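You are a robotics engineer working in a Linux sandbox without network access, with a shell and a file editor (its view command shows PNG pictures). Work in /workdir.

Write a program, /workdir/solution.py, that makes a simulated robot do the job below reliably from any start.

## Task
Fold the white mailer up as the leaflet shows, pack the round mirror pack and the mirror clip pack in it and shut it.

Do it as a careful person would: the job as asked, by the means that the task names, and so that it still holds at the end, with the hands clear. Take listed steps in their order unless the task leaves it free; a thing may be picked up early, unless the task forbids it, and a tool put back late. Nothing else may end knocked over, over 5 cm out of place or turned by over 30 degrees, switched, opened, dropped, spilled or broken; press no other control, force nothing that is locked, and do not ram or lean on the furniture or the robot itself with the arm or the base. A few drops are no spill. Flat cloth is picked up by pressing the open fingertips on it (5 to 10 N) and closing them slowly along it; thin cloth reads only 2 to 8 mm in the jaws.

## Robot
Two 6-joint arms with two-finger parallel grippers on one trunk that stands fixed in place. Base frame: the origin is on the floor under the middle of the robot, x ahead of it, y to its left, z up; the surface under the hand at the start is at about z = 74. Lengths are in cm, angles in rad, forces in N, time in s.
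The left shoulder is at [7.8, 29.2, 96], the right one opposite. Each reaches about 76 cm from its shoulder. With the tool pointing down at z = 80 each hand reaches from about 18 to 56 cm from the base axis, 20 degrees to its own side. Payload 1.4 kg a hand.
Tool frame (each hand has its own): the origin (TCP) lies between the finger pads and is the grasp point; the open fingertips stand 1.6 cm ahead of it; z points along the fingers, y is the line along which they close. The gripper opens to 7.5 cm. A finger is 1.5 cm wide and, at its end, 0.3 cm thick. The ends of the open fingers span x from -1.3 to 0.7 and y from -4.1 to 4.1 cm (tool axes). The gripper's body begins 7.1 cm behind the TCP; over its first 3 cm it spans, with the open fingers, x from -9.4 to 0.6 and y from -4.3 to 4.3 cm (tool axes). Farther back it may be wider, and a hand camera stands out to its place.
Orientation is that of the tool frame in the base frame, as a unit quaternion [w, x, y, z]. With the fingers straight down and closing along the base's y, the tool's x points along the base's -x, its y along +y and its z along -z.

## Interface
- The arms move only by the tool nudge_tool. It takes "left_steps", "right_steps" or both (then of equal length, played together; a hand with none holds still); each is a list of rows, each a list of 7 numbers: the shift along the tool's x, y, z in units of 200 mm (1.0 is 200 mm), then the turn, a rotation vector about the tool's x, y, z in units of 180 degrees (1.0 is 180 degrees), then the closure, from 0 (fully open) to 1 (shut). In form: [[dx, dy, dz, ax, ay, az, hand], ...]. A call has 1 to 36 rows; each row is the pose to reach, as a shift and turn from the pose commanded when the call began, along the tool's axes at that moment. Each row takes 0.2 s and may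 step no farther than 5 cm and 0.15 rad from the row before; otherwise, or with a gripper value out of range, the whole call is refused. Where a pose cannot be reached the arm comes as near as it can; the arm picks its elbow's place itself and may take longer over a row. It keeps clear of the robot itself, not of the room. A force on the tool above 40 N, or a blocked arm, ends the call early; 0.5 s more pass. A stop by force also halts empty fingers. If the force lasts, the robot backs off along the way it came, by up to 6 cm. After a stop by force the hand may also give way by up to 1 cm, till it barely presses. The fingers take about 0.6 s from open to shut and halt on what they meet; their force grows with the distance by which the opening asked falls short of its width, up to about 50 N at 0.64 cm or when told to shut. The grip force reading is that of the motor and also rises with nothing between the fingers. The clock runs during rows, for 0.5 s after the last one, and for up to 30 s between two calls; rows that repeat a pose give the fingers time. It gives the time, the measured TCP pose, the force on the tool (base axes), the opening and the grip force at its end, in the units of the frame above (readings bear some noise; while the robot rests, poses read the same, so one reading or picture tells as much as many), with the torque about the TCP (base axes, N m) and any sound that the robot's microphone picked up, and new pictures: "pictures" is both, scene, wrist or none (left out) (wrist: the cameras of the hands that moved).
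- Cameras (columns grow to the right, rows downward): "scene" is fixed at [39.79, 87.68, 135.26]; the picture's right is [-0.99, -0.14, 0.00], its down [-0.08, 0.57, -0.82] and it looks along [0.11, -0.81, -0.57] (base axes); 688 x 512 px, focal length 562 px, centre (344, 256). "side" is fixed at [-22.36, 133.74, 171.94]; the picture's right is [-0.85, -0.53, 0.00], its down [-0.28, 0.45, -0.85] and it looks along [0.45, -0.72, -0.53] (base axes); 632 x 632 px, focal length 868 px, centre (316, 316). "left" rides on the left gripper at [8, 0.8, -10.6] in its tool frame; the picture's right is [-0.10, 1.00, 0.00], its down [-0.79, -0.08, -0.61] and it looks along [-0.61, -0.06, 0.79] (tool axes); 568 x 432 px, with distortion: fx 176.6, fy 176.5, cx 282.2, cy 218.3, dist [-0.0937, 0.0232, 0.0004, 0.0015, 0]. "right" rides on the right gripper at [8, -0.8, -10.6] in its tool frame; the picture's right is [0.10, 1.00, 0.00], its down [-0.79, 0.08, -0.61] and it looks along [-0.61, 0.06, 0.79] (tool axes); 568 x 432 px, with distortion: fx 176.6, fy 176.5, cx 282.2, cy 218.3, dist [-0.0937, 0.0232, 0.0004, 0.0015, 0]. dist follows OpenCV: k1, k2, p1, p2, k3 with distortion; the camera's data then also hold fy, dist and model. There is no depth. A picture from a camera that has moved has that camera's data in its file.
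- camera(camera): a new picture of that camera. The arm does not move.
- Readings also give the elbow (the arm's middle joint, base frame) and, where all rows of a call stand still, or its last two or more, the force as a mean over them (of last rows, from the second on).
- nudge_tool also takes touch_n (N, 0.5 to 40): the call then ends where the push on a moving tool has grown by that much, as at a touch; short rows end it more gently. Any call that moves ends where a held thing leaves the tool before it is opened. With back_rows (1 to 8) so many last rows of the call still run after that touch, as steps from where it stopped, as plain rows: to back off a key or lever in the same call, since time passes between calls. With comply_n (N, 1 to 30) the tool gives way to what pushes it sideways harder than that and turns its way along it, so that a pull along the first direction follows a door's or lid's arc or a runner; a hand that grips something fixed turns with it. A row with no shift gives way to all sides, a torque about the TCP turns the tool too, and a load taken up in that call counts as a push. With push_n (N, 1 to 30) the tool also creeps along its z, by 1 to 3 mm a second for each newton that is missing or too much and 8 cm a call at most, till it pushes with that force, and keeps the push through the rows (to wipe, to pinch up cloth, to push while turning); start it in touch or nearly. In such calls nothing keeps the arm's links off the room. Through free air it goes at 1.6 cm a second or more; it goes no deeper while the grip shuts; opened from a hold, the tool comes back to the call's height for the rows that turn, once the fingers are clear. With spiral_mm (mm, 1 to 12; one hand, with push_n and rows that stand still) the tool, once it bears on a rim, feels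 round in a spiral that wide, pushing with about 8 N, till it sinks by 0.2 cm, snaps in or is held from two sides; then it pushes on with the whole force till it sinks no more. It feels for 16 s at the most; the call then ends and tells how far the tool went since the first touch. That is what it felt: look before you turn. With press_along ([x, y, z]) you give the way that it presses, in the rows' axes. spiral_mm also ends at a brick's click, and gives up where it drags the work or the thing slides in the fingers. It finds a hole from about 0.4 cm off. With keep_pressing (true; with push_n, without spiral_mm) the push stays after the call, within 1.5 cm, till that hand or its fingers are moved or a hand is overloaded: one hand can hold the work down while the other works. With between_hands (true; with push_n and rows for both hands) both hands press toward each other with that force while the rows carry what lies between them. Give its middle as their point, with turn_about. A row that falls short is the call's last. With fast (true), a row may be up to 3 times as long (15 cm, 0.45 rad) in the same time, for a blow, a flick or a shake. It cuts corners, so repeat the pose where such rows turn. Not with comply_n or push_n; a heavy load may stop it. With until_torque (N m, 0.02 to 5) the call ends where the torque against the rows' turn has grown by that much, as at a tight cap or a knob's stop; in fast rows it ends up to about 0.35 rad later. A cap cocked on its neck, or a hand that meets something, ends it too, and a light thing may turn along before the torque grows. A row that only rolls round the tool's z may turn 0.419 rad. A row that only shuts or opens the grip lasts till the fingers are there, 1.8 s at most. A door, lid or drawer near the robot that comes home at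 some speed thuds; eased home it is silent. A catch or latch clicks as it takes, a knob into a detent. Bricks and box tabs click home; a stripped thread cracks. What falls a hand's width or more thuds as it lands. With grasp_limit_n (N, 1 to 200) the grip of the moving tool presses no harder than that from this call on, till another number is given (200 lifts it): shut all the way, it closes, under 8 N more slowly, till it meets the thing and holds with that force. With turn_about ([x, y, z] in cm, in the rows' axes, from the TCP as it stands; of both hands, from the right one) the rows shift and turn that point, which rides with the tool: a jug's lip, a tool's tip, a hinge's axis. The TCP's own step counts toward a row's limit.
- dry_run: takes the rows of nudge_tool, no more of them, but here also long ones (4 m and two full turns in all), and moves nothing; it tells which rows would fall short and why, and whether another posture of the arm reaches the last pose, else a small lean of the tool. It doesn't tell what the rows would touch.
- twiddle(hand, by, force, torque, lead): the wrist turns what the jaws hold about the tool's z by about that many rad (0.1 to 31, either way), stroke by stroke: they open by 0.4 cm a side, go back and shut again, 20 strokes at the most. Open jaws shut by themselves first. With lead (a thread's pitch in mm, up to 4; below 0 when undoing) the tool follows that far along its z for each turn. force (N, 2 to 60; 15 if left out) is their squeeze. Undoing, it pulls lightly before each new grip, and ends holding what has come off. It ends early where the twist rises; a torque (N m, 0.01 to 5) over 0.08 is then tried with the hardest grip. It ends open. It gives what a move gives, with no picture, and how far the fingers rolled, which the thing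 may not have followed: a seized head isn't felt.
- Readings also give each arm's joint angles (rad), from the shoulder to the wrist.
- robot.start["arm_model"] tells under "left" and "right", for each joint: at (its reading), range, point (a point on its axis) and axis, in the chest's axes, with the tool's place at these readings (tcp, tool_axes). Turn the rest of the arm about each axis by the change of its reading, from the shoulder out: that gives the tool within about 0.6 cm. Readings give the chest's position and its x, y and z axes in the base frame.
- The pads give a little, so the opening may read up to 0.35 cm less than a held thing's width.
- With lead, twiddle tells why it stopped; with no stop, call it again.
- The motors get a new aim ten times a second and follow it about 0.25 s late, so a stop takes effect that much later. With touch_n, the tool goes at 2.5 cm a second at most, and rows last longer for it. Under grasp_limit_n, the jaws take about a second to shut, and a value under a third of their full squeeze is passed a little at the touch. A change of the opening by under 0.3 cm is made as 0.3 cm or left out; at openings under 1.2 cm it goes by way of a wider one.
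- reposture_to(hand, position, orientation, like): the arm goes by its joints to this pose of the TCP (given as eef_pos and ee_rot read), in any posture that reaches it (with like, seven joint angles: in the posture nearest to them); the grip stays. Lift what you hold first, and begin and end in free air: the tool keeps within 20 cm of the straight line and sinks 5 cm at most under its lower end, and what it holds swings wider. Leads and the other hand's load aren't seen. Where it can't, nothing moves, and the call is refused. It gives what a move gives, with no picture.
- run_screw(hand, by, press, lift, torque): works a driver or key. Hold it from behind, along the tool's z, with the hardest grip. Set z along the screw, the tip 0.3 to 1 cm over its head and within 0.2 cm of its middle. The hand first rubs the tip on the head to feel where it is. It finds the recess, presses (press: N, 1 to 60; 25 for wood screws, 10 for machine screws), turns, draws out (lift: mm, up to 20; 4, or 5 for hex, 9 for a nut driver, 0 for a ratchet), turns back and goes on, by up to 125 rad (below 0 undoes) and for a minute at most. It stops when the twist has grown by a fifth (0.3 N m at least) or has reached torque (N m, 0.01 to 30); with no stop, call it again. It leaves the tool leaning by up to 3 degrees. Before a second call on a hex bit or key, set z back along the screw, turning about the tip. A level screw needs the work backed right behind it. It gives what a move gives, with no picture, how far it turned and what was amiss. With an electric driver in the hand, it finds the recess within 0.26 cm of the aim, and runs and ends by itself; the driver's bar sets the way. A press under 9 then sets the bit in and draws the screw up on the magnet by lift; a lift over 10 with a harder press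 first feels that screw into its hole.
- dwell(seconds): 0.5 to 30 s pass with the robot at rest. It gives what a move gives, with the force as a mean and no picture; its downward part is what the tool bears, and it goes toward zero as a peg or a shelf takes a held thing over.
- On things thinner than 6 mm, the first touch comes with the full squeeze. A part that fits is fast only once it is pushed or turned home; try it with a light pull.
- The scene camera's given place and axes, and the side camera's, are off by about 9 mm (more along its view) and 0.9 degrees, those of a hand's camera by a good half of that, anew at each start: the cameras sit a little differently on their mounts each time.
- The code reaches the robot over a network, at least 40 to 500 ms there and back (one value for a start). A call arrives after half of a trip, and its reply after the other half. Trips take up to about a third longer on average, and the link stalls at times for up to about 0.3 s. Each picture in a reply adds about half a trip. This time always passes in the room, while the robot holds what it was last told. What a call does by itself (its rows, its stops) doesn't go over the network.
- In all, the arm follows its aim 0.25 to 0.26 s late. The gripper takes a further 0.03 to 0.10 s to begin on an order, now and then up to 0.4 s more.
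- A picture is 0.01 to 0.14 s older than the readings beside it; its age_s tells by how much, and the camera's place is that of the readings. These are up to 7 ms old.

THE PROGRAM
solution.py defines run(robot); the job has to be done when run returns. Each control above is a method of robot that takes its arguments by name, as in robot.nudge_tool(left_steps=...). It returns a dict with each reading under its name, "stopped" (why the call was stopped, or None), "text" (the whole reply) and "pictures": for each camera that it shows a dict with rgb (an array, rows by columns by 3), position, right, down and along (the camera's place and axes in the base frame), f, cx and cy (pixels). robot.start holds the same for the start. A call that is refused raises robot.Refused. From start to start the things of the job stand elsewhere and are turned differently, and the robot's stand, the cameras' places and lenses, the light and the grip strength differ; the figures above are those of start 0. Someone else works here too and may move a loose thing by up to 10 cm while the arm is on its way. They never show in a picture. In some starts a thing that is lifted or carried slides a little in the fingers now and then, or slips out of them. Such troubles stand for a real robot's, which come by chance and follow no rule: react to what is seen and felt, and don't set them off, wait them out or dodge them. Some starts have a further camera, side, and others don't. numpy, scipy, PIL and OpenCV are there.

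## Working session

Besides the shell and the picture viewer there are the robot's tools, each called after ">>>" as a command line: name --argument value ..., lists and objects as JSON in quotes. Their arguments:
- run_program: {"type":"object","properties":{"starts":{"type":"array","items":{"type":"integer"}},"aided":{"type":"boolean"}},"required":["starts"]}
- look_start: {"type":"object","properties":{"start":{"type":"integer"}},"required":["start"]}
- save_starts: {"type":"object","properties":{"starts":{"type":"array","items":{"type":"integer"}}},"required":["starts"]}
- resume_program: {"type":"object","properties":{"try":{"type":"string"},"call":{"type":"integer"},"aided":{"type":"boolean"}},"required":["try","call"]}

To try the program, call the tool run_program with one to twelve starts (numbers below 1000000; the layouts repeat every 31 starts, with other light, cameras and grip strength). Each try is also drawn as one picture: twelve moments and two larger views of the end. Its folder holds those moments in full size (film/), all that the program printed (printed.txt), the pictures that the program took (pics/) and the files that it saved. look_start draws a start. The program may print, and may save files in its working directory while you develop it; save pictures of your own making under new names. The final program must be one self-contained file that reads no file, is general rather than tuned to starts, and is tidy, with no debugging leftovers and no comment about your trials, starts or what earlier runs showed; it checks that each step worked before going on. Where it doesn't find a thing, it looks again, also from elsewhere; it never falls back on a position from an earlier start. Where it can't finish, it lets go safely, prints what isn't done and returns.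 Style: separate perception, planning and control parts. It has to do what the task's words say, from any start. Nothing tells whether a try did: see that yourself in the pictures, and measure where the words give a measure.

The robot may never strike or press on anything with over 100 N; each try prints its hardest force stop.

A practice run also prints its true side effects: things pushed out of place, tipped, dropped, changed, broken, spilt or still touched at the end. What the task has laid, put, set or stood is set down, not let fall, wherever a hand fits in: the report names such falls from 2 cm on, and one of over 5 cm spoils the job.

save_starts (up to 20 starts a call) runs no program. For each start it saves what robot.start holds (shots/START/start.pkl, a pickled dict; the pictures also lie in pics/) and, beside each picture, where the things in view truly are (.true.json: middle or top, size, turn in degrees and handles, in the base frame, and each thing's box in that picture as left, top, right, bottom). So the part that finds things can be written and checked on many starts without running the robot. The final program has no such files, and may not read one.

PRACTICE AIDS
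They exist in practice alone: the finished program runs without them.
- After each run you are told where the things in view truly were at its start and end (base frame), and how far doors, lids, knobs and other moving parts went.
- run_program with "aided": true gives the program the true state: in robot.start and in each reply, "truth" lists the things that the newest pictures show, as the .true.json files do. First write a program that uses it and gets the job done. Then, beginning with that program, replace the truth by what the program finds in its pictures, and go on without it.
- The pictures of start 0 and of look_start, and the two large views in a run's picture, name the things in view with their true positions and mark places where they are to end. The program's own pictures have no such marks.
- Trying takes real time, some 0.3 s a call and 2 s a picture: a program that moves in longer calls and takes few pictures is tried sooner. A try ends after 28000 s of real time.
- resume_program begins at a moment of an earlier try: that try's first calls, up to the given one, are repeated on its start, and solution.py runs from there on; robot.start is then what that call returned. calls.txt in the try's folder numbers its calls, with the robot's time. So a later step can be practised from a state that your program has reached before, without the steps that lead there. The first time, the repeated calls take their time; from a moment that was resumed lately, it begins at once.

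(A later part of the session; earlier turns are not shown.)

```bash
cd /workdir; cat src/3_planning.py
```

```text
# ======================================================================================
# Planning
#
# Routes are lists of waypoints in the mailer's frame. They are laid out for the left hand at
# work, with the right one helping; the control part mirrors them for the other side.
# ======================================================================================

@dataclass(frozen=True)
class Waypoint:
    """Brings a point of the tool to p (then on by shift); what is None stays as it is."""
    p: np.ndarray = None
    R: np.ndarray = None
    opening: float = None
    point: np.ndarray = field(default_factory=TIP.copy)
    shift: np.ndarray = field(default_factory=ZERO.copy)
    force: np.ndarray = field(default_factory=ZERO.copy)
    torque: np.ndarray = field(default_factory=ZERO.copy)
    speed: float = 3.0          # cm a row
    rows: int = 0               # spread over at least so many rows

    def but(self, *offset, **changes):
        return replace(self, **{'p': self.p + offset, **changes} if offset else changes)

    def pushing(self, force, flex=0.08):
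        """With a force, and aimed ahead by what the arm bends under it (cm/N)."""
        return replace(self, p=self.p + flex * force, force=force)


def by(*shift, **rest):
    return Waypoint(shift=vec(*shift), **rest)


def leaning(yaw=0, toward=0, tilt=0):
    """Fingers down and turned by yaw, then swung by tilt toward a bearing."""
    return turn(turn(UP, toward) @ EY, -tilt) @ turn(UP, yaw) @ DOWN


def pointing(bearing, dip):
    """Fingers toward a bearing and below the horizontal by dip, the camera under them."""
    return turn(UP, bearing) @ turn(EY, dip - 90) @ DOWN


def tool_axes(fingers_along, jaws_along):
    z = fingers_along / np.linalg.norm(fingers_along)
    y = jaws_along - z * (jaws_along @ z)
    y = y / np.linalg.norm(y)
    return np.c_[cross(y, z), y, z]


def sin(degrees):
    return np.sin(np.radians(degrees))


def cos(degrees):
    return np.cos(np.radians(degrees))


def fingertip(side, opening, x=TIP[0]):
    """The end of the finger on the tool's +y (side > 0) or -y side."""
    return vec(x, np.sign(side) * opening / 2, TIP[2])


def touching(frame, name, spot, R, shape=np.vstack(fingers(0)), inside=False):
    """Where the fingertips are when the fingers' shape just touches a panel's outer (or inner) face."""
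    p = apply(frame, (*spot, 0))
    points = apply(inverse(frame) @ placing(TIP, p, R), shape)
    heights = np.r_[0, points[within(name, points, 0.05), 2]]
    return p + frame[:3, 2] * (CARD - heights.min() if inside else -heights.max())


def pressing(spot, R, force, height):
    """Shut fingers come down on the card and hold it against the table."""
    p = vec(*spot, 0)
    return [Waypoint(p + height * UP, R, 0), Waypoint(p + 1.2 * UP, speed=1.3), Waypoint(p, speed=0.4),
            Waypoint(force=-force * UP, speed=1)]


def letting_up(height):
    return [Waypoint(speed=1), by(0, 0, height)]


# ---- Where the hands wait and look from, and where the mailer has to stand ---------------------

STANDBY = Waypoint(vec(-6, 20, 17), pointing(0, 75), 0)
ASIDE = Waypoint(vec(33, 40, 16), pointing(0, 66), 0)     # in the robot's frame
OVERVIEW = Waypoint(vec(30, 14, 23), pointing(0, 88), 0)
SEARCH_TOUR = [ASIDE] + [Waypoint(vec(*p), pointing(bearing, dip), 0) for p, bearing, dip in (
    ((34, 18, 18), -20, 70), ((34, 48, 14), 40, 70), ((46, 34, 16), 0, 60), ((24, 45, 16), 70, 90))]
CALIBRATION_TOUR = [Waypoint(vec(*p), leaning(*lean), 0) for p, lean in (
    ((0, 8, 13), (0, 0, 0)), ((0, 8, 12), (-70, -60, 15)), ((3, 0, 7), (-45, -45, 30)), ((-4, 2, 7), (30, -60, 15)),
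    ((5, 14, 7), (50, 0, 20)), ((-2, 16, 7), (-30, 0, 0)), ((-6, 12, 9), (-90, -90, 25)), ((8, 6, 9), (0, -20, 25)))]


class Station(namedtuple('Station', 'x y heading slack')):
    def frame(self, table):
        return planar(self.x, self.y, self.heading, table)

    def holds(self, mailer):
        offset = (*(mailer.frame[:2, 3] - self[:2]), wrap(heading_of(mailer.frame) - self.heading))
        return (np.abs(offset) <= self.slack).all()


def front_overhangs(edge):
    """With a far table edge the front wall is taken from below instead of being levered up."""
    return edge > 28.5


def plan_stations(edge):
    """A place within the arms' reach for each kind of work, given the x of the table's near edge."""
    far = max(0, edge - 29)
    front = edge + 9.5 if front_overhangs(edge) else max(40.5, edge + 16)
    return {'back': Station(np.interp(edge, (26, 29, 32), (34.3, 35, 37)), 6.5 + 0.67 * far, 2.7 * far, (1.6, 1.5, 4)),
            'front': Station(front, 1 + 1.2 * max(0, front - 40.5), 0, (1.2, 1.7, 4)),
            'sweep': Station(front, 1 + 1.2 * max(0, front - 40.5), 0, (2.5, 3, 7)),
            'tray': Station(39.8, 0, 0, (1.7, 2.5, 5)),
            'lid flaps': Station(40.5, 0, 0, (2.5, 3, 6)),
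            'tuck': Station(42, -2, 20, (2.5, 2.5, 4)),
            'shut': Station(np.clip(edge + 10, 38, 41), -3, 90, (2, 2.5, 5)),
            'half shut': Station(np.clip(edge + 10, 38, 41), -3, 90, (6, 8, 20))}


def drag_grips(mailer, goal):
    """Ways to press on the two outer walls, far apart for leverage; the most upright first."""
    level = turn(UP, -heading_of(mailer.frame))
    x = -2 if mailer['back'] > 20 else np.clip(34 - min(mailer.frame[0, 3], goal[0, 3]), -2, 5)
    return [{role: Waypoint(vec(x, 14.5 * s, 0), level @ leaning(yaw * s, yaw * s, tilt)) for role, s in SIGN.items()}
            for yaw, tilt in ((-88, 5), (-80, 15), (-70, 25), (-60, 35))]


# ---- Lifting a flap that lies flat -----------------------------------------------------

Flap = namedtuple('Flap', 'hinge outward length lean lift room rest')
WING_FLAP = Flap(vec(20.5, WING_CREASE, 0), EY, WING_END - WING_CREASE, 30, 45, 0.6, 3)
FRONT_FLAP = Flap(vec(-HALF_DEPTH, 4, 0), -EX, WALL, 20, 36, 0.85, 10)
INNER_FLAP = Flap(vec(0, INNER_CREASE, 0), EY, INNER_END - INNER_CREASE, 16, 37, 0.7, 5)


def astride(outward, lean, tip_over=1.5):
    """Jaws across a flap, the hand leaning along its crease and a little over its hinge."""
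    along, jaws = (EX, EY) if abs(outward[1]) > 0.5 else (-EY, EX)
    return turn(cross(UP, outward), tip_over) @ tool_axes(along * sin(lean) - UP * cos(lean), jaws)


def flap_pivot(flap, R, point, p, force):
    """The hand tips over about the finger that stands on the hinge, so the other one lifts the edge."""
    angles = [3, *np.linspace(0, flap.lift, int(flap.lift / 6) + 2)[1:]]
    return [Waypoint(p, turn(cross(flap.outward, UP), a) @ R, point=point, force=force, speed=0.25 if a < 4 else 1.3)
            for a in angles]


# ---- The back wall, by the lid's wing as a handle ----------------------------------------

def wing_handle(back, lid, wing, swivel, out=0.0, above=0.0):
    frame = panel_frames({'back': back, 'lid': lid, 'left wing': wing})['left wing']
    R = frame[:3, :3] @ tool_axes(vec(sin(swivel), -cos(swivel), 0), -UP)
    return Waypoint(apply(frame, (19.2, 12, CARD / 2 + above)) - out * R[:, 2], R)


def wing_scoop():
    """The lower finger slides under the lifted wing."""
    handle = wing_handle(0, 0, 30, wing_swivel(0), above=1.2)
    lower = fingertip(-handle.R[2, 1], 3.8)
    return [Waypoint(vec(18, 19, 7), handle.R, 3.75, lower), Waypoint(vec(19.5, 17, 3), point=lower),
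            Waypoint(vec(19.5, 16.5, 0.7), point=lower, speed=1), Waypoint(vec(19.5, 13.6, 0.7), point=lower, speed=0.7),
            handle.but(speed=0.7)]


def wing_loaded(back, lid, wing, swivel, wall_moment, lid_moment):
    """The handle with the wrench that bends the wall's and the lid's creases by these moments."""
    push = (wall_moment - lid_moment) / (WALL / 100)
    torque = (push * 0.058 * cos(lid) - lid_moment) * EY
    return wing_handle(back, lid, wing, swivel).pushing(push * vec(-sin(back), 0, cos(back)), 0.06).but(
        torque=torque, speed=1)


def wing_swivel(back):
    return np.interp(back, (0, 100), (14, -28))


def wing_approach(mailer):
    """The open jaws come round a wing that stands clear of the table."""
    state = mailer['back'], mailer['lid'], mailer['left wing'], wing_swivel(mailer['back'])
    return [wing_handle(*state, out=7).but(0, 0, 3, opening=5), wing_handle(*state, out=7), wing_handle(*state).but(speed=1)]


def back_wall_overfold(start, top):
    """Up with the lid straight, then on beyond upright with the lid bent back."""
    up = [wing_loaded(a, 3, np.interp(a, (40, 100), (30, 10)), wing_swivel(a), 0.1 + a / 300, 0.05 + a / 600)
          for a in (15, 30, 45, 60, 75, 90, 102) if a > start]
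    return up + [wing_loaded(a, 105 - a, 6, -28, 0.1 + a / 350, (105 - a) / 220) for a in (115, 128, top)]


def back_wall_return():
    return [wing_loaded(*state, 0) for state in ((140, -38, 6, -28, 0.3), (120, -32, 8, -28, 0.15),
                                                 (100, -25, 10, -25, 0), (88, -22, 10, -22, 0))]


def wing_release():
    away = wing_handle(88, -22, 10, -22, out=7)
    return away.but(R=turn(UP, 13) @ away.R, speed=1.5)


# ---- The front wall ----------------------------------------------------------------------

LIFTED = 7      # from this angle on, a fingertip fits between the table and the wall's edge


def front_edge(start, angle, share=1.0, depth=1.1, out=0.0, speed=1.0):
    """The outer finger behind the front wall's free edge, which lies `depth` up the finger."""
    tip_over, opening, push, pull = (np.interp(angle, (10, 45, 65, 85, 105, 125, 145), row) for row in (
        (22, 22, 20, 15, 10, 5, 5), (7.5, 7.5, 6, 4.9, 4.9, 4.9, 4.9), (3, 4, 5.5, 6.5, 7.5, 8, 9), (3, 2, 2, 4, 4, 2, 0)))
    up, normal = vec(-cos(angle), 0, sin(angle)), vec(sin(angle), 0, cos(angle))
    slope = max(angle, 90 - tip_over)
    p = vec(-HALF_DEPTH - out, 2.5, CARD / 2) + WALL * up - CARD / 2 * normal - depth * vec(-cos(slope), 0, sin(slope))
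    force = share * (push * np.clip((angle - start) / 15, 0, 1) * normal - pull * up)
    waypoint = Waypoint(p, astride(-EX, 33, tip_over), opening, fingertip(-1, opening, 0.3), speed=speed)
    waypoint = waypoint.pushing(force, 0.06)
    return waypoint.but(0, 0, max(0.0, 0.3 - waypoint.p[2])) if angle > 90 or start >= LIFTED else waypoint


def front_wall_sweep(start, top):
    """The way in under the edge, the overfold and the way back."""
    approach = [front_edge(start, start, 0, -5, 1.2, 3), front_edge(start, start, 0, -2, 1.2, 2),
                front_edge(start, start, 0, 0, 0.9, 1), front_edge(start, start, 0, 1.1, 0.6, 0.25)]
    fold = [front_edge(start, start).but(rows=6), front_edge(start, start + 4, speed=0.2)]
    fold += [front_edge(start, a, speed=0.6 if a < 40 else 1) for a in np.linspace(start + 15, top, 6)]
    back = [front_edge(start, top * part, share) for part, share in ((0.88, 0.5), (0.74, 0.1), (0.6, 0), (0.48, 0))]
    return approach, fold, back


def front_wall_ease(angle):
    """Shut fingers push the front wall back out from inside."""
    R = astride(-EX, 25, 0)
    p = touching(panel_frames({'front': angle})['front'], 'front', (-11.8, 6), R, inside=True)
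    start = Waypoint(p + 3.5 * EX, R, 0)
    return [start.but(0, 0, 6), start.but(speed=1.5), Waypoint(p, speed=0.8), start.but(speed=1), start.but(0, 0, 6)]


# ---- Ears and side walls -----------------------------------------------------------------

EAR_STATIONS = (-45, 0, 60, 135)
EAR_LEANS = {'front': ((55, 0, 15), (58, -15, 16), (60, -70, 15), (55, -100, 12)),
             'back': ((40, -80, 40), (60, -90, 35), (65, -90, 28), (60, -45, 22))}


def ear_fold(mailer, wall, top):
    """Shut fingers sweep an ear in, well beyond square. Gives the fold and the way back."""
    name, behind = f'left {wall} ear', wall == 'back'
    start = mailer[name]

    def at(angle, share=1.0, off=0.0, speed=1.2):
        frame = panel_frames({'front': 86, 'back': 85, name: angle})[name]
        R = leaning(*(np.interp(angle, EAR_STATIONS, column) for column in np.transpose(EAR_LEANS[wall])))
        spot = (9.85 if behind else -9.85, EAR_CREASE + np.interp(angle, EAR_STATIONS, (4.8, 4.8, 4.4, 3.9)))
        force = share * (0.4 + 1.4 * (angle - start) / (140 - start)) * frame[:3, 2]
        return Waypoint(touching(frame, name, spot, R) - off * frame[:3, 2], R, 0, speed=speed).pushing(force)

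    first, last = at(start, 0, 1.2, 1.5), at(top / 2, 0, 0.7)
    approach = ([first.but(-7, 6.5, 6, speed=3), first.but(0, 4.5, 0)] if behind
                else [first.but(0, 0, 7, speed=3), first.but(0, 0, 4.5)])
    fold = [at(angle) for angle in np.linspace(start + 10, top, 12)]
    return approach + [first] + fold, [at(top * 0.85, 0.5), at(top * 0.68, 0), last, last.but(-2 * behind, 2, 7)]


def ear_handle(mailer, wall, angle):
    """The jaws on an ear that is folded in, with its wall at this angle."""
    up = EX if wall == 'back' else -EX
    frame = panel_frames({**mailer.angles, wall: angle})[f'left {wall} ear']
    R = frame[:3, :3] @ tool_axes(-up - (0.5 if wall == 'back' else -0.15) * EY, -UP)
    return Waypoint(apply(frame, 11.2 * up + vec(0, EAR_CREASE + 3.8, CARD / 2)), R)


def over_side_wall(tilt):
    return turn(EY, -8) @ leaning(0, -90, tilt)


# The angle of the outer wall, the bend between it and the inner wall, the fingertip's distance from the inner
# wall's crease, the tilt of the hand, its opening, and its push inward and downward.
Stage = namedtuple('Stage', 'outer bend radius tilt opening inward down')
RAISING = [Stage(*row) for row in (
    (3, 33, 5.2, 50, 0, 2.2, 0), (10, 44, 5.2, 50, 0, 2.5, 0), (30, 44, 5.2, 50, 0, 2.5, 0.6),
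    (50, 42, 5.2, 48, 0, 2.2, 1.2), (70, 40, 5.2, 46, 0, 2, 1.5), (90, 38, 5.2, 45, 0, 2, 1.8))]
# Only a push close to the wall's narrow top breaks that crease in; farther out, the inner crease alone gives way.
ROLLING = [Stage(*row) for row in (
    (65, 25, 1.9, 46, 5.5, 2.5, 0), (89, 32, 1.9, 43, 6, 4, 1), (90, 52, 2, 40, 6.3, 6.5, 3), (90, 75, 2.6, 38, 6.3, 5, 4.5),
    (88, 97, 3.8, 31, 5.2, 4, 4), (88, 120, 4.8, 22, 4.8, 3, 3.6), (88, 142, 4.8, 17, 3.7, 1.5, 2.4),
    (86, 163, 4.6, 10, 2.3, 1.5, 1.3))]


def bend_of(mailer):
    return mailer['left top'] + mailer['left inner']


def on_inner_wall(stage, off=0.0, speed=1.0):
    """The inner fingertip on the inner wall's outer face, or so far off it."""
    top = stage.bend * (0.25 + 0.25 * (stage.bend / 180) ** 2)
    frame = panel_frames({'left outer': stage.outer, 'left top': top, 'left inner': stage.bend - top})['left inner']
    R = over_side_wall(stage.tilt)
    p = touching(frame, 'left inner', (-0.5, INNER_CREASE + stage.radius), R, fingers(0)[1]) - off * frame[:3, 2]
    waypoint = Waypoint(p, R, stage.opening, fingertip(-1, stage.opening), speed=speed)
    return waypoint.pushing(-stage.inward * EY - stage.down * UP)


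def at_rest(stage, outer, bend):
    return stage._replace(outer=outer, bend=bend, inward=0, down=0)


def side_wall_raise(mailer):
    """Shut fingers slide under the inner wall's edge and stand the side wall up. Gives the way up and the way back."""
    outer, bend = mailer['left outer'], bend_of(mailer)
    first = on_inner_wall(at_rest(RAISING[0], outer, bend))
    low = first.but(0, 0.3, max(0.0, 0.3 - first.p[2]))
    approach = [low.but(0, 4, 5, speed=3), low.but(0, 2.5, 1), low.but(0, 1.8, 0, speed=0.4),
                low.but(force=-2 * EY - 0.5 * UP, speed=0.15)]
    up = [on_inner_wall(stage, speed=0.5 if stage.outer < 15 else 1) for stage in RAISING
          if stage.outer + stage.bend > outer + bend + 8]
    back = [on_inner_wall(at_rest(RAISING[0], angle, 20), speed=1.5) for angle in (85, 65, 45)]
    return approach + up, back + [back[-1].but(0, 4, 2)]


def side_wall_roll(mailer):
    """The inner finger rolls the inner wall over, while the outer one keeps the outer wall upright.

    Gives the approach and the roll, both from the stage at which the wall stands."""
    outer, bend = mailer['left outer'], bend_of(mailer)
    if outer > 78:
        return [Waypoint(vec(-0.3, 9, 11), over_side_wall(2), 7)], [Waypoint(vec(-0.3, 9, 5), speed=1)]
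    ahead = [stage for stage in ROLLING if stage.outer > outer + 2 and stage.outer + stage.bend > min(outer + bend, 140) + 8]
    first = on_inner_wall(at_rest(ahead[0], outer, bend)._replace(opening=5.5 if outer + bend < 100 else 7.4), 1.5)
    return [first.but(0, 4, 4, speed=3), first], [on_inner_wall(stage, speed=0.5) for stage in ahead]


def inner_wall_handle(outer, slope, out=0.0):
    """The jaws on the inner wall, which stands at `slope` to the table."""
    frame = panel_frames({'left outer': outer, 'left top': (slope - outer) / 4,
                          'left inner': (slope - outer) * 3 / 4})['left inner']
    R = over_side_wall(90 - slope)
    return Waypoint(apply(frame, (-0.5, INNER_END - 2.3, CARD / 2)) - out * R[:, 2], R, speed=1)


# ---- The packs ---------------------------------------------------------------------------

GRASP_POINT = vec(-0.6, 0, 0.9)
PACK_SEATS = {'round mirror pack': (0.8, 4.3), 'mirror clip pack': (0.8, -3.7)}


def is_packed(pack, frame, mailer):
    """Whether a pack lies on the tray's floor, clear of the wings' way and of the strip behind the front wall."""
    x, y, _ = apply(inverse(mailer.frame) @ frame, pack_corners(pack)).T
    return x.min() > -2.9 and x.max() < HALF_DEPTH and np.abs(y).max() < 9.1


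def work_area(frames):
    """Map over GRID of what the mailer sweeps between these frames, and the hands beside it."""
    swept = [footprint(between(a, b, u, ZERO), GRID, 6.5) for a, b in zip(frames, frames[1:]) for u in np.linspace(0, 1, 5)]
    beside = (GRID_X > 30) & (np.abs(GRID_Y) < 42)
    return np.any(swept, axis=0) | beside | ((GRID_X > 43) & (GRID_Y > 0) & (GRID_Y < 50))


def cell_of(p):
    return tuple(np.clip(np.round((p[:2] - GRID[0, 0]) / CELL).astype(int), 0, np.array(GRID_X.shape) - 1))


def parking_spot(ground, taken, here, shoulder):
    """The handiest free spot that a pack can be carried to in a straight line, or None."""
    ground = ground | (np.linalg.norm(GRID - here[:2], axis=-1) < 7.5) & ground.any(1)[:, None]
    ground = cv2.morphologyEx(ground.astype(np.uint8), cv2.MORPH_CLOSE, np.ones((4, 4), np.uint8))
    room = CELL * cv2.distanceTransform(ground, cv2.DIST_L2, 5)
    reach = np.linalg.norm(GRID - shoulder[:2], axis=-1)
    cost = np.linalg.norm(GRID - here[:2], axis=-1) + np.maximum(reach - 32, 0) - 2 * np.minimum(room, 9)
    usable = (room > 5) & ~taken & (reach > 20) & (reach < 42) & (GRID_X > 25)
    for spot in GRID[usable][np.argsort(cost[usable])]:
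        if all(room[cell_of(p)] > 3 for p in np.linspace(here[:2], spot, 12)):
            return spot
    return None


def grasp_axes(pack, frame, shoulder):
    """Tool orientations with the jaws across a pack's width: upright ones first, then leaning outward."""
    period = 90 if pack.size[0] - pack.size[1] < 0.5 else 180
    outward = np.degrees(np.arctan2(*(frame[:2, 3] - shoulder[:2])[::-1]))
    handy = outward - 30
    yaws = sorted(handy + wrap(heading_of(frame) - handy, period) + vec(-1, 0, 1) * period, key=lambda a: abs(a - handy))
    return [(yaw, leaning(yaw, outward, tilt)) for tilt in (0, 8, 16, 24, 32) for yaw in yaws if abs(yaw - outward) < 112]


def hovering(p, R):
    return Waypoint(p + 7.5 * UP, R, SPAN, GRASP_POINT)


def reaching_for(p, R):
    """Open jaws come down round a pack that lies at p."""
    grasp = Waypoint(p + 1.1 * UP, R, SPAN, GRASP_POINT)
    return [grasp.but(0, 0, 2, speed=1.5), grasp.but(speed=0.6)]


def setting_down(p, R):
    seat = Waypoint(p + 1.1 * UP, R, point=GRASP_POINT)
    return [seat.but(0, 0, 1.5, speed=1.5), seat.but(speed=0.4, force=-2 * UP)]


# ---- The tuck flap and the wings -----------------------------------------------------------

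def lid_frames(rise, tuck=0.0):
    """The frames with the lid `rise` above shut."""
    return panel_frames({'back': 91, 'lid': 89 - rise, 'tuck': tuck})


def rise_of(mailer):
    return 180 - mailer['back'] - mailer['lid']


def tuck_handle(rise, tuck, out=0.0):
    frame = lid_frames(rise, tuck)['tuck']
    R = frame[:3, :3] @ tool_axes(vec(-sin(18), -cos(18), 0), -UP)
    return Waypoint(apply(frame, (TUCK_CREASE + 3.8, 6, CARD / 2)) - out * R[:, 2], R)


def tuck_loaded(rise, tuck, share=1.0):
    """The handle with the wrench that bends the tuck's crease and leaves the lid's alone."""
    moment = share * np.interp(tuck, (0, 15, 120), (0.04, 0.18, 0.42))
    lid, handle = lid_frames(rise)['lid'], tuck_handle(rise, tuck)
    force = -moment / 0.13 * lid[:3, 2]
    lever = handle.p - apply(lid, (TUCK_CREASE, 0, CARD / 2))
    return handle.but(force=force, torque=(-moment - cross(lever, force)[1] / 100) * EY, speed=1.3)


def tuck_crease(mailer, top):
    """The jaws take the tuck flap from the side. Gives the approach, the fold and the way back."""
    rise, start = rise_of(mailer), mailer['tuck']
    near = tuck_handle(rise, start, 7)
    approach = [Waypoint(near.p - 7 * EX, pointing(-60, 35), 6), near, tuck_handle(rise, start).but(speed=1.2)]
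    fold = [tuck_loaded(*state) for state in ((99, 20), (99, 45), (103, 70), (109, top)) if state[1] > start]
    return approach, fold, [tuck_loaded(106, top - 17, 0.4), tuck_loaded(104, 0.6 * top, 0)]


def wing_grip(lid, wing, out=0.0):
    frame = panel_frames({'back': 89, 'lid': lid, 'left wing': wing})['left wing']
    R = frame[:3, :3] @ tool_axes(vec(-sin(25), -cos(25), 0), -UP)
    return Waypoint(apply(frame, (20.3, 11.6, CARD / 2)) - out * R[:, 2], R)


def wing_crease(mailer):
    """The jaws take the wing and turn it forward. Gives the approach, the fold and the way back."""
    lid, start = 91 - rise_of(mailer), mailer['left wing']
    p = wing_grip(lid, start).p
    R = turn(EY, np.clip(1 - lid, -10, 10)) @ pointing(-76 + 0.7 * start, 25)
    approach = [Waypoint(p - 8 * R[:, 2] + vec(-5, 0, 3), pointing(-60, 40), 5.25), Waypoint(p - 7 * R[:, 2], R),
                Waypoint(p, speed=1.2), wing_grip(-10, max(22, start)).but(opening=1.9, speed=1)]
    fold = [wing_grip(-3, a).but(torque=0.001 * a * UP, speed=1.5) for a in np.linspace(max(35, start), 102, 5)]
    return approach, fold, [wing_grip(-3, a).but(speed=2) for a in (90, 75, 60)]


def wing_flatten(mailer, top):
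    """The front finger sweeps the wing on and pinches it against the lid. Gives the fold and the way back."""
    lid, start = 91 - rise_of(mailer), mailer['left wing']
    R = turn(EY, np.clip(1 - lid, -10, 10)) @ pointing(-78, 21)

    def at(angle, share=1.0, out=0.0):
        frame = panel_frames({'back': 89, 'lid': lid, 'left wing': angle})['left wing']
        opening = np.interp(angle, (0, 60, 100, 130, 180), (3, 5.8, 5.6, 3.9, 0.6))
        p = apply(frame, (20.3, WING_CREASE + 4.2, -np.interp(angle, (0, 60, 110), (0.5, 0.3, 0)))) + out * EY
        force = -share * np.interp(angle, (50, 70, 110, 140, 170), (0.3, 1.2, 2.2, 1.5, 0)) * EY
        return Waypoint(p, R, opening, fingertip(-R[0, 1], opening), speed=1).pushing(force)

    fold = [at(start, 0, 7).but(speed=3), at(start, 0, 1.2), at(start + 10)]
    fold += [at(a) for a in (80, 95, 115, 135, 155, top) if a > start + 10]
    return fold, [at(a, 0) for a in (150, 130, 110, 95)] + [at(90, 0, 7)]


# ---- Shutting the lid: the mailer stands sideways, its lid toward the left hand ----------------

def from_behind(dip):
    return turn(UP, 180) @ pointing(0, dip)


def sideways(frame):
    return bool(heading_of(frame) > 50)


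def over_the_top():
    """The left hand's way from the front wall to behind the upright lid."""
    R = pointing(-120, 65)
    return [Waypoint(vec(-8, 6, 18), R, 0), Waypoint(vec(-6, 11, 27), R), Waypoint(vec(16, 11, 27), R, 0)]


def lid_push(start, rise, share=1.0):
    R = turn(UP, 15) @ from_behind(np.interp(rise, (0, 110), (72, 16)))
    frame = lid_frames(rise)['lid']
    force = share * np.interp(rise, (0, start - 15, start), (3.5, 1.3, 0)) * frame[:3, 2]
    return Waypoint(touching(frame, 'lid', (23, 0), R), R, 0, speed=1.2).pushing(force)


def wall_stop(wall, spot):
    """Open jaws against the outside of the front or the back wall, so that the box cannot slide."""
    R = pointing(0, 38) if wall == 'front' else from_behind(36)
    return Waypoint(touching(panel_frames({wall: 90})[wall], wall, (spot, 0), R, np.vstack(fingers(SPAN))),
                    R, SPAN, speed=1)


def lid_corner(rise, tuck, lean=22, dip=None):
    """One finger on the tuck flap and one on the lid; with dip, the one on the lid alone."""
    frames = lid_frames(rise, tuck)
    on_tuck = apply(frames['tuck'], (TUCK_CREASE + np.interp(rise, (14, 28), (2.5, 4)), 0, 0))
    on_lid = apply(frames['lid'], (TUCK_CREASE - 4, 0, 0))
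    span, both = on_lid - on_tuck, dip is None
    if both:
        dip = min(90 - np.degrees(np.arctan2(span[2], span[0])), np.interp(rise, (36, 60), (90, 70)))
    R = turn(EY, dip - 90) @ turn(UP, -90) @ turn(EY, -lean) @ DOWN
    opening = min(np.linalg.norm(span), SPAN) if both else SPAN
    force = frames['lid'][:3, 2] * np.interp(rise, (0, 35, 55), (4, 1.5, 0))
    force = force + both * 0.06 * max(tuck - 50, 0) * frames['tuck'][:3, 2]
    finger = fingertip(-R[0, 1] if both else R[0, 1], opening, 0.45)
    return Waypoint(on_tuck if both else on_lid, R, opening, finger, speed=0.8).pushing(force, 0.06)


def tuck_way(mailer, top):
    """Lower the lid, bend the tuck flap in until it meets the wings, and keep it so while it passes the rim."""
    above = [(min(rise, max(36, rise_of(mailer))), max(tuck, mailer['tuck']))
             for rise, tuck in ((54, 58), (44, 62), (37, 72), (36, 86), (36, 100), (36, 113))]
    return [lid_corner(*state) for state in above + [(36, top), (29, top), (22, top - 4), (15, 108)]]
```

```bash
cd /workdir; cat src/4_control.py
```

```text
# ======================================================================================
# Control
# ======================================================================================

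Target = namedtuple('Target', 'pose opening wrench speed rows')
Row = namedtuple('Row', 'commands targets')
MOST_ROWS, LONGEST_ROW, WIDEST_TURN = 36, 4.9, 0.145


def read_pose(reply, name):
    w, x, y, z = reply[f'{name}_ee_rot']
    return pose(Rotation.from_quat((x, y, z, w)).as_matrix(), reply[f'{name}_eef_pos'])


class Hand:
    """One arm: what it reads, what it was last told, and how to tell it to reach true poses."""

    def __init__(self, name, start):
        self.name = name
        self.command = read_pose(start, name)
        mount = inverse(self.command) @ camera_pose(start['pictures'][name])
        self.arm = Arm(start['arm_model'][name], np.array(start['chest position']), mount)
        self.anchored = True            # no stop has put the command in doubt
        self.trend = np.zeros(6)        # the way each joint last moved
        self.read(start)
        self.target = Target(self.pose, self.opening, np.zeros(6), 0, 0)

    def read(self, reply):
        self.measured, self.opening = read_pose(reply, self.name), reply[f'{self.name}_opening']
        self.q = self.arm.solve(self.measured, np.array(reply[f'{self.name}_joint angles'])[Arm.JOINTS], true=False)[0]

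    @property
    def pose(self):
        return self.arm.true_chain(self.q)[0]

    def stay(self):
        self.target = Target(self.pose, self.target.opening, np.zeros(6), 0, 0)

    def commands(self, path):
        """For each target, the pose to ask for: ahead by the joints' friction and by their give."""
        arm, trend, commands = self.arm, self.trend, []
        last_q = arm.solve(self.target.pose, self.q)[0]
        last_give = arm.deflection(last_q, self.target.wrench)
        for target in path:
            q, miss = arm.solve(target.pose, last_q)
            if miss > 0.8:
                raise Trouble(f'a pose is out of the {self.name} arm\'s reach')
            give = arm.deflection(q, target.wrench)
            motion, ease = q - last_q + 0.1 * (give - last_give), 2 / max(target.rows, 1)
            trend = trend + np.clip(np.where(np.abs(motion) > 0.0003 * ease, np.sign(motion), trend) - trend, -ease, ease)
            aim = q + trend * arm.friction_lag(q) + give - Arm.DRIFT
            commands.append(arm.chain(np.clip(aim, arm.low + 0.01, arm.high - 0.01))[0])
            last_q, last_give = q, give
        return commands, trend

    def row(self, command, opening):
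        step = inverse(self.command) @ command
        return [float(v) for v in (*step[:3, 3] / 20, *to_rotvec(step[:3, :3]) / np.pi, np.clip(1 - opening / SPAN, 0, 1))]


def interpolate(routes):
    """Routes of targets, played together, as equally long paths with one target a row."""
    longest = max(map(len, routes))
    routes = [route + route[-1:] * (longest - len(route)) for route in routes]
    paths = [[] for _ in routes]
    for i in range(1, longest):
        count = 1
        for a, b in (route[i - 1:i + 1] for route in routes):
            distance, angle = gap(a.pose, b.pose)
            count = max(count, b.rows, distance / b.speed, angle / min(0.1, 0.08 * b.speed),
                        np.linalg.norm(b.wrench - a.wrench) / (3 * b.speed))
        for path, (a, b) in zip(paths, (route[i - 1:i + 1] for route in routes)):
            path += [Target(between(a.pose, b.pose, u, TIP), a.opening + u * (b.opening - a.opening),
                            a.wrench + u * (b.wrench - a.wrench), b.speed, b.rows)
                     for u in np.linspace(0, 1, int(np.ceil(count - 1e-6)) + 1)[1:]]
    return paths


def within_limits(last, rows):
    """The rows, with more put in wherever a command steps too far from the one before."""
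    steps = []
    for row in rows:
        parts = np.max([np.divide(gap(a, b), (LONGEST_ROW, WIDEST_TURN)) for a, b in zip(last, row.commands)])
        steps += [row._replace(commands=[between(a, b, u, ZERO) for a, b in zip(last, row.commands)])
                  for u in np.linspace(0, 1, int(parts) + 2)[1:]]
        last = row.commands
    return steps


class Motion:
    """All talk with the robot."""

    def __init__(self, robot):
        self.robot = robot
        self.hands = {name: Hand(name, robot.start) for name in HANDS}
        self.clicks = 0

    def call(self, tool, **arguments):
        try:
            reply = getattr(self.robot, tool)(**arguments)
        except self.robot.Refused as refusal:
            raise Trouble(f'{tool} was refused: {refusal}') from refusal
        if 'left_eef_pos' in reply:
            for hand in self.hands.values():
                hand.read(reply)
        self.clicks += sum(line.count('click') for line in reply['text'].splitlines() if line.startswith('heard'))
        return reply

    def wait(self, seconds):
        self.call('dwell', seconds=seconds)

    def view(self, name, picture=None):
        picture = picture or self.call('camera', camera=name)['pictures'][name]
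        own, other = self.hands[name], self.hands[OTHER[name]]
        solids = own.arm.solids(own.q, own.opening)[:-1] + other.arm.solids(other.q, other.opening)
        return View(picture, own.arm.camera(own.q), solids)

    def follow(self, routes, hold=1, grip=None):
        """Plays routes of targets (by hand's name); then `hold` rows stand still."""
        hands = [self.hands[name] for name in routes]
        paths = interpolate([[hand.target] + routes[hand.name] for hand in hands])
        commands, trends = zip(*(hand.commands(path) for hand, path in zip(hands, paths)))
        for hand, trend in zip(hands, trends):
            hand.trend = trend
        rows = [Row(*pair) for pair in zip(zip(*commands), zip(*paths))]
        rows += rows[-1:] * hold
        while rows:
            rows = within_limits([hand.command for hand in hands], rows)
            rows = rows[self.play(hands, rows[:MOST_ROWS], {} if grip is None else {'grasp_limit_n': grip}):]

    def play(self, hands, rows, options):
        """Sends rows to the robot, and tells how many of them are done."""
        steps = {f'{hand.name}_steps': [hand.row(row.commands[k], row.targets[k].opening) for row in rows]
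                 for k, hand in enumerate(hands)}
        reply = self.call('nudge_tool', **steps, **options)
        reason = reply['stopped'] or next((line for line in reply['text'].splitlines() if 'out of reach' in line), '')
        slip = re.search(r'row (\d+).*left the tool', reason)
        done = int(slip[1]) if slip else len(rows)
        for hand, command, target in zip(hands, *rows[done - 1]):
            hand.command, hand.target = command, target
        # Card that slides off open jaws is reported like a dropped load, and does no harm.
        if slip and any(hand.target.opening > 0.5 for hand in hands):
            self.take_stop(resuming=[hand for hand in self.hands.values() if hand not in hands])
        elif reason:
            self.take_stop(resuming=[])
            for hand in self.hands.values():
                hand.stay()
            raise Trouble(reason.split(';')[0])
        return done

    def take_stop(self, resuming):
        """A stop leaves both hands commanded to where they stand; those resuming go back to their commands."""
        commands = [hand.command for hand in resuming]
        for hand in self.hands.values():
            hand.command, hand.anchored = hand.measured, False
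        for hand, command in zip(resuming, commands):
            self.play([hand], within_limits([hand.command], [Row([command], [hand.target])] * 2), {})

    def anchor(self, name):
        """Makes sure, in free air, that the robot holds the very command that the hand believes."""
        hand = self.hands[name]
        if not hand.anchored:
            x, y, z, w = Rotation.from_matrix(hand.command[:3, :3]).as_quat()
            self.call('reposture_to', hand=name, position=hand.command[:3, 3].tolist(),
                      orientation=[float(v) for v in (w, x, y, z)], like=np.insert(hand.q, 2, 0).tolist())
            hand.anchored = True


class Work:
    """The hands as seen from a frame on the table; if mirrored, left and right change places."""

    def __init__(self, motion, frame, mirrored=False):
        self.motion, self.frame, self.wait = motion, frame, motion.wait
        self.flip = np.diag([1, -1 if mirrored else 1, 1, 1.0])
        self.hands = {role: motion.hands[OTHER[role] if mirrored else role] for role in HANDS}

    def local(self, M):
        return self.flip @ inverse(self.frame) @ M @ self.flip

    def tip(self, role, point=TIP):
        return apply(self.local(self.hands[role].pose), point)

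    def aim(self, role):
        return self.local(self.hands[role].target.pose)

    def opening(self, role):
        return self.hands[role].opening

    def targets(self, role, route):
        M, opening, targets = self.aim(role), self.hands[role].target.opening, []
        to_base = (self.frame @ self.flip)[:3, :3]
        for w in route:
            M = placing(w.point, (apply(M, w.point) if w.p is None else w.p) + w.shift, M[:3, :3] if w.R is None else w.R)
            opening = opening if w.opening is None else w.opening
            wrench = np.r_[to_base @ w.force, self.flip[1, 1] * to_base @ w.torque]
            targets.append(Target(self.frame @ self.flip @ M @ self.flip, opening, wrench, w.speed, w.rows))
        return targets

    def reaches(self, role, route):
        hand = self.hands[role]
        return all(hand.arm.reaches(target.pose, hand.q) for target in self.targets(role, route))

    def first_reachable(self, role, waypoints):
        hand = self.hands[role]
        return next((w for w in waypoints if hand.arm.solve(self.targets(role, [w])[0].pose, hand.q)[1] < 0.3), waypoints[-1])

    def move(self, left=None, right=None, hold=1, grip=None):
        routes = {self.hands[role].name: self.targets(role, route if isinstance(route, list) else [route])
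                  for role, route in zip(HANDS, (left, right)) if route is not None}
        self.motion.follow(routes, hold, grip)


# ---- Skills: each plays its routes and reacts to what the hands feel ----------------------------

def drag(work, mailer, frame, force=7):
    """Both hands press on the card and slide it to a new frame."""
    level, down, change = vec(1, 1, 0), -force * UP, inverse(mailer.frame) @ frame
    grips = [grip for grip in drag_grips(mailer, frame) if all(
        work.reaches(role, [w.but(0, 0, -2), w.but(0, 0, 8), w.but(p=apply(change, w.p) - 2 * UP)]) for role, w in grip.items())]
    if not grips:
        raise GiveUp('the mailer lies out of reach')
    work.move(*(pressing(w.p[:2], w.R, 0.6 * force, 10) for w in grips[0].values()))
    goals, pull, distance = {role: apply(change, work.tip(role)) for role in HANDS}, 0.55, np.inf
    for _ in range(30):
        rests = {role: (goals[role] - work.tip(role)) * level for role in HANDS}
        distance, before = max(map(np.linalg.norm, rests.values())), distance
        pull = min(1.0, pull + 0.1 * (distance > before - 0.3))
        if distance < 0.5:
            break
        work.move(*(Waypoint(work.tip(role) + rest * min(1.1, 2 / distance), speed=0.8,
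                             force=down + pull * force * rest / max(distance, 1)) for role, rest in rests.items()), hold=0)
    work.move(*([Waypoint(work.tip(role), force=down, speed=1)] + letting_up(8) for role in HANDS))


def tow(work, frame):
    """The left hand takes the front wall between its fingers and leads the mailer to a new frame."""
    grip = Waypoint(vec(-6.5, 2.5, 4), leaning(-90, -90, 20))
    if sideways(work.frame):
        work.move(over_the_top()[::-1])
    work.move([grip.but(0, 0, 9, opening=4.1), grip.but(speed=1.5)])
    work.move(Waypoint(opening=0), hold=6, grip=20)
    work = Work(work.motion, frame)
    work.move(grip.but(0, 0, 0.1, speed=1))
    work.move(Waypoint(opening=4.1), hold=2)
    work.move([by(0, 0, 10)] + over_the_top() * sideways(frame))


def lift_flap(work, flap, tries, force=15):
    """Pinches a flat flap between its hinge and its edge, and levers the edge up."""
    R, down = astride(flap.outward, flap.lean), -force * UP
    room = flap.room + (0, 0.3, -0.25)[tries % 3]
    middle = vec(TIP[0] - np.clip(5 * R[2, 0], -0.7, 0.7), 0, TIP[2])
    aim = place = flap.hinge + flap.outward * (flap.length + room - SPAN / 2)
    work.move([Waypoint(place + 9 * UP, R, SPAN, middle), Waypoint(place + 3 * UP, point=middle)])
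    for retry in (True, True, False):
        work.move([Waypoint(aim + UP, point=middle, speed=1), Waypoint(aim, point=middle, speed=0.4),
                   Waypoint(force=down, speed=1)])
        error = (work.tip('left', middle) - place) @ flap.outward
        if abs(error) < 0.2 or not retry:
            break
        aim = aim - error * flap.outward
        work.move([Waypoint(speed=1.5), by(0, 0, 1.5, speed=1)])
    # The outer finger sticks on the table unless the hand draws it a little toward the edge.
    drawn = down - 1.5 * flap.outward
    work.move(Waypoint(opening=SPAN - max(0.35, room + error), force=drawn), hold=4, grip=30)
    work.move(Waypoint(opening=flap.length - 2.2, force=drawn), hold=3, grip=13)
    pivot = fingertip(-R[:, 1] @ flap.outward, work.opening('left'), middle[0])
    work.move(flap_pivot(flap, R, pivot, apply(work.aim('left'), pivot) * (1, 1, 0) + 0.1 * UP, down))
    work.wait(flap.rest + 4 * tries)
    work.move([Waypoint(opening=SPAN, force=0.8 * down), Waypoint(speed=1), by(*(2 * flap.outward + 2.6 * UP), speed=1),
               by(*(3 * flap.outward + 5 * UP), R=R)])


def hold_floor(work, spot, R, force):
    work.move(right=pressing(spot, R, force, 10))


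def raise_back_wall(work, mailer, top):
    hold_floor(work, (-2, -3), leaning(90, 10, 30), 16)
    work.move(wing_scoop() if mailer['back'] < 10 else wing_approach(mailer))
    work.move(Waypoint(opening=0), hold=8, grip=25)
    if not 0.08 < work.opening('left') < 0.8:
        raise Trouble('the jaws missed the wing')
    work.move(back_wall_overfold(mailer['back'], top))
    work.wait(25)
    work.move(back_wall_return())
    work.move(Waypoint(opening=4.5), hold=3)
    work.move(wing_release())
    work.move(right=letting_up(10))


def raise_front_wall(work, mailer, top, force=19):
    def braced(route):
        work.move(route, [Waypoint(force=vec(-0.6 * w.force[0], 0, -force)) for w in route])

    approach, fold, back = front_wall_sweep(mailer['front'], top)
    hold_floor(work, (1.8, -5.5), leaning(85, 80, 27), force)
    work.move(approach, grip=30)
    braced(fold)
    work.wait(25)
    braced(back)
    work.move(by(-1, 1, 6))
    work.move(right=letting_up(10))


def ease_front_wall(work, angle):
    hold_floor(work, (0, -6.5), leaning(90, 90, 22), 12)
    work.move(front_wall_ease(angle))
    work.move(right=letting_up(10))


def fold_ear(work, mailer, wall, top):
    fold, back = ear_fold(mailer, wall, top)
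    hold_floor(work, (0, -5.5), leaning(90, 90, 20), 12)
    work.move(fold)
    work.wait(15)
    work.move(back)
    work.move(right=letting_up(10))


def right_wall(work, mailer, wall):
    """Pushes an ear down on the floor, which sets its wall upright."""
    grip = ear_handle(mailer, wall, mailer[wall])
    work.move([grip.but(-2, 0, 7, opening=3.6), grip.but(-0.5, 0, 3), grip.but(speed=1)])
    work.move(Waypoint(opening=0), hold=6, grip=8)
    work.move(ear_handle(mailer, wall, 92).but(force=-4 * UP, speed=0.4), hold=5)
    work.move(Waypoint(opening=3.6), hold=3)
    work.move([by(-0.5, 0, 3, speed=1.5), by(-2, 0, 4)])


def seat_side_wall(work, tries):
    """A low, hard pinch brings the tabs over their slots; then the inner finger drags them in."""
    outward = min(5.5 + 2 * tries, 10) * EY
    work.move([Waypoint(vec(-0.3, 10.1, 2.5), over_side_wall(2), 3.4, speed=0.8), Waypoint(vec(-0.3, 10.1, 0.9), speed=0.6)])
    work.move([Waypoint(vec(-0.3, 10.5, 0.9), opening=1.1, rows=8), Waypoint(opening=0, rows=3)], hold=6, grip=45)
    if work.opening('left') < 0.55:
        raise Trouble('the side wall has slipped off the finger')
    work.wait(1)
    work.move(Waypoint(force=outward - 6 * UP, speed=1), hold=4, grip=9)
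    work.move(Waypoint(opening=1.25, force=outward - 6 * UP), hold=2)
    work.move(by(0, 0, -0.5, force=outward - 16 * UP, rows=12), hold=2)
    work.move([Waypoint(opening=3, force=-12 * UP, rows=4), Waypoint(speed=1), Waypoint(vec(0, 10.2, 9.5), speed=1.5)])


def press_side_walls(work, roles):
    """Shut fingers press on the top of the side wall next to them."""
    tops = [Waypoint(vec(0, 10.2 * SIGN[role], 7.1), over_side_wall(2 * SIGN[role]), 0) for role in roles]
    work.move(*(top.but(0, 0, 2.4) for top in tops), hold=8, grip=20)
    work.move(*([top.but(speed=0.5), Waypoint(force=-20 * UP, speed=0.7)] for top in tops))
    work.move(*([Waypoint(speed=1.5), by(0, 0, 4)] for _ in tops))


def raise_outer_wall(work, mailer):
    """Lifts a flat outer wall by its inner wall, where that is bent too far for a finger to roll both."""
    start, slope = mailer['left outer'], mailer['left outer'] + bend_of(mailer)
    hold_floor(work, (0, -5.5), leaning(90, 90, 20), 14)
    work.move([inner_wall_handle(start, slope, 7).but(opening=4.5, speed=3), inner_wall_handle(start, slope)])
    work.move(Waypoint(opening=0), hold=8, grip=30)
    if not 0.08 < work.opening('left') < 0.8:
        raise Trouble('the jaws missed the inner wall')
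    work.move([inner_wall_handle(outer, np.interp(outer, (start, 80), (slope, 110))) for outer in np.linspace(start, 80, 6)])
    work.wait(10)
    work.move([inner_wall_handle(outer, 105) for outer in (65, 50, 40)])
    work.move([Waypoint(opening=3.5, rows=4), inner_wall_handle(40, 105, 5).but(speed=2)])
    work.move(right=letting_up(10))


def raise_side_wall(work, mailer):
    up, back = side_wall_raise(mailer)
    hold_floor(work, (0, -5.5), leaning(90, 90, 20), 14)
    work.move(up, grip=30)
    work.wait(8)
    work.move(back)
    work.move(right=letting_up(10))


def close_side_wall(work, mailer, tries):
    """Rolls a side wall over the ears and presses it down; tells whether its tabs clicked home."""
    clicks = work.motion.clicks
    hold_floor(work, (0, -5), leaning(90, 90, 20), 17)
    approach, roll = side_wall_roll(mailer)
    work.move(approach, grip=30)
    work.move(roll)
    if work.tip('left')[2] > apply(work.aim('left'), TIP)[2] + 1.8:
        raise Trouble('the inner wall did not go down')
    work.wait(8)
    seat_side_wall(work, tries)
    press_side_walls(work, ['left'])
    work.move(right=letting_up(10))
    return work.motion.clicks > clicks


def choose_grasp(work, pack, frame):
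    """The pack's place, its yaw as the jaws will hold it, and the tool's axes, within the arm's reach."""
    frame, shoulder = work.local(frame), work.local(pose(p=work.hands['left'].arm.points[1]))[:3, 3]
    p = frame[:3, 3]
    beyond = 1.5 * (p - shoulder) * (1, 1, 0) / np.linalg.norm((p - shoulder)[:2])
    for yaw, R in grasp_axes(pack, frame, shoulder):
        if work.reaches('left', [hovering(p + beyond + 5 * UP, R), *reaching_for(p + beyond, R)]):
            return p, yaw, R
    raise GiveUp(f'the {pack.name} lies out of reach')


def grasp_pack(work, pack, p, R):
    work.move(reaching_for(p, R))
    work.move(Waypoint(opening=0), hold=8, grip=25)
    check_hold(work, pack)


def holds(work, pack):
    return abs(work.opening('left') - pack.size[1]) < 0.6


def check_hold(work, pack):
    if not holds(work, pack):
        raise Trouble(f'the {pack.name} is not in the jaws, which are {work.opening("left"):.1f} cm apart')


def carry_pack(work, pack, p, R, height):
    """Lifts the held pack so high and sets it down at p; if the way is barred, where it came from."""
    def set_down(spot, axes):
        work.move(Waypoint(spot + (1.1 + height) * UP, axes, point=GRASP_POINT, speed=2))
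        check_hold(work, pack)
        work.move(setting_down(spot, axes))
        check_hold(work, pack)
        work.move(Waypoint(opening=min(SPAN, pack.size[1] + 1.2)), hold=3)
        work.move(by(0, 0, max(height, 7), speed=2))

    origin = apply(work.aim('left'), GRASP_POINT) - 1.1 * UP, work.aim('left')[:3, :3]
    try:
        work.move([by(0, 0, 1.5, speed=1), by(0, 0, height - 1.5, speed=2)])
        check_hold(work, pack)
        set_down(p, R)
    except Trouble:
        if holds(work, pack):
            work.move(by(0, 0, 1.1 + height - work.tip('left', GRASP_POINT)[2], speed=1.5))
            set_down(*origin)
        raise


def hold_tray(work):
    hold_floor(work, (-3.4, -4), leaning(90, 72, 25), 16)


def crease_by_handle(work, routes, squeeze, rest):
    approach, fold, back = routes
    hold_tray(work)
    work.move(approach)
    work.move(Waypoint(opening=1.9, speed=1))
    work.move(Waypoint(opening=0), hold=6, grip=squeeze)
    if not 0.08 < work.opening('left') < 1.0:
        raise Trouble(f'the jaws missed the flap and are {work.opening("left"):.1f} cm apart')
    work.move(fold)
    work.wait(rest)
    work.move(back)
    work.move(Waypoint(opening=3.5), hold=2)
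    work.move(by(*(-7 * work.aim('left')[:3, 2])))
    work.move(right=letting_up(10))


def flatten_wing(work, mailer, top):
    fold, back = wing_flatten(mailer, top)
    hold_tray(work)
    work.move(fold, grip=20)
    work.wait(15)
    work.move(back)
    work.move(right=letting_up(10))


def lower_lid(work, mailer, depth):
    """The left hand swings the lid over from behind until it stays leaning forward."""
    start, stop = rise_of(mailer), wall_stop('front', -9.8)
    first = lid_push(start, start + 10)
    work.move([first.but(4, 0, 3, speed=3), first])
    work.move(right=[stop.but(-5, 0, 4, speed=3), stop.but(-1.5, 0, 0, speed=3), stop])
    work.move([lid_push(start, rise) for rise in np.linspace(start, 60, 6)])
    work.move(right=by(-10, 0, 3))
    work.move([lid_push(start, rise) for rise in np.linspace(55, depth, 2)])
    work.wait(3)
    work.move([lid_push(start, rise, 0) for rise in (58, 70, 80)] + [Waypoint(vec(12, 0, 13), from_behind(45))])


def shut_lid(work, mailer, top):
    """The right hand leads the lid's front corner down and the tuck flap in, while the left one backs up the box."""
    def braced(*route):
        work.move([stop.pushing(-max(w.force[0] - 0.5, 0) * EX, 0.05) for w in route], list(route))

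    stop, clear, extra = wall_stop('back', 12), Waypoint(vec(-16, 0, 22), pointing(0, 70), SPAN), ZERO
    first = lid_corner(rise_of(mailer), mailer['tuck'])
    work.move([stop.but(3, 0, 1, speed=3), stop])
    work.move(right=[clear, first.but(0, 0, 3, speed=3), first.but(0, 0, 0.5)], grip=40)
    for corner in tuck_way(mailer, top):
        corner = corner.but(*(0.1 * extra), force=corner.force + extra)
        braced(corner)
        behind = corner.p - work.tip('right', corner.point) + (work.tip('left') - stop.p) * EX
        extra = extra + np.clip(1.5 * behind * (1, 0, 1), -1.2, 1.2)
    shut = lid_corner(0, 90, 15, 60)
    braced(lid_corner(8, 95, 15, 58), shut, shut.but(force=-14 * UP))
    work.wait(25)
    work.move([Waypoint(), by(5, 0, 5)], [Waypoint(speed=1), by(-2, 0, 4, speed=1.5), clear])
```

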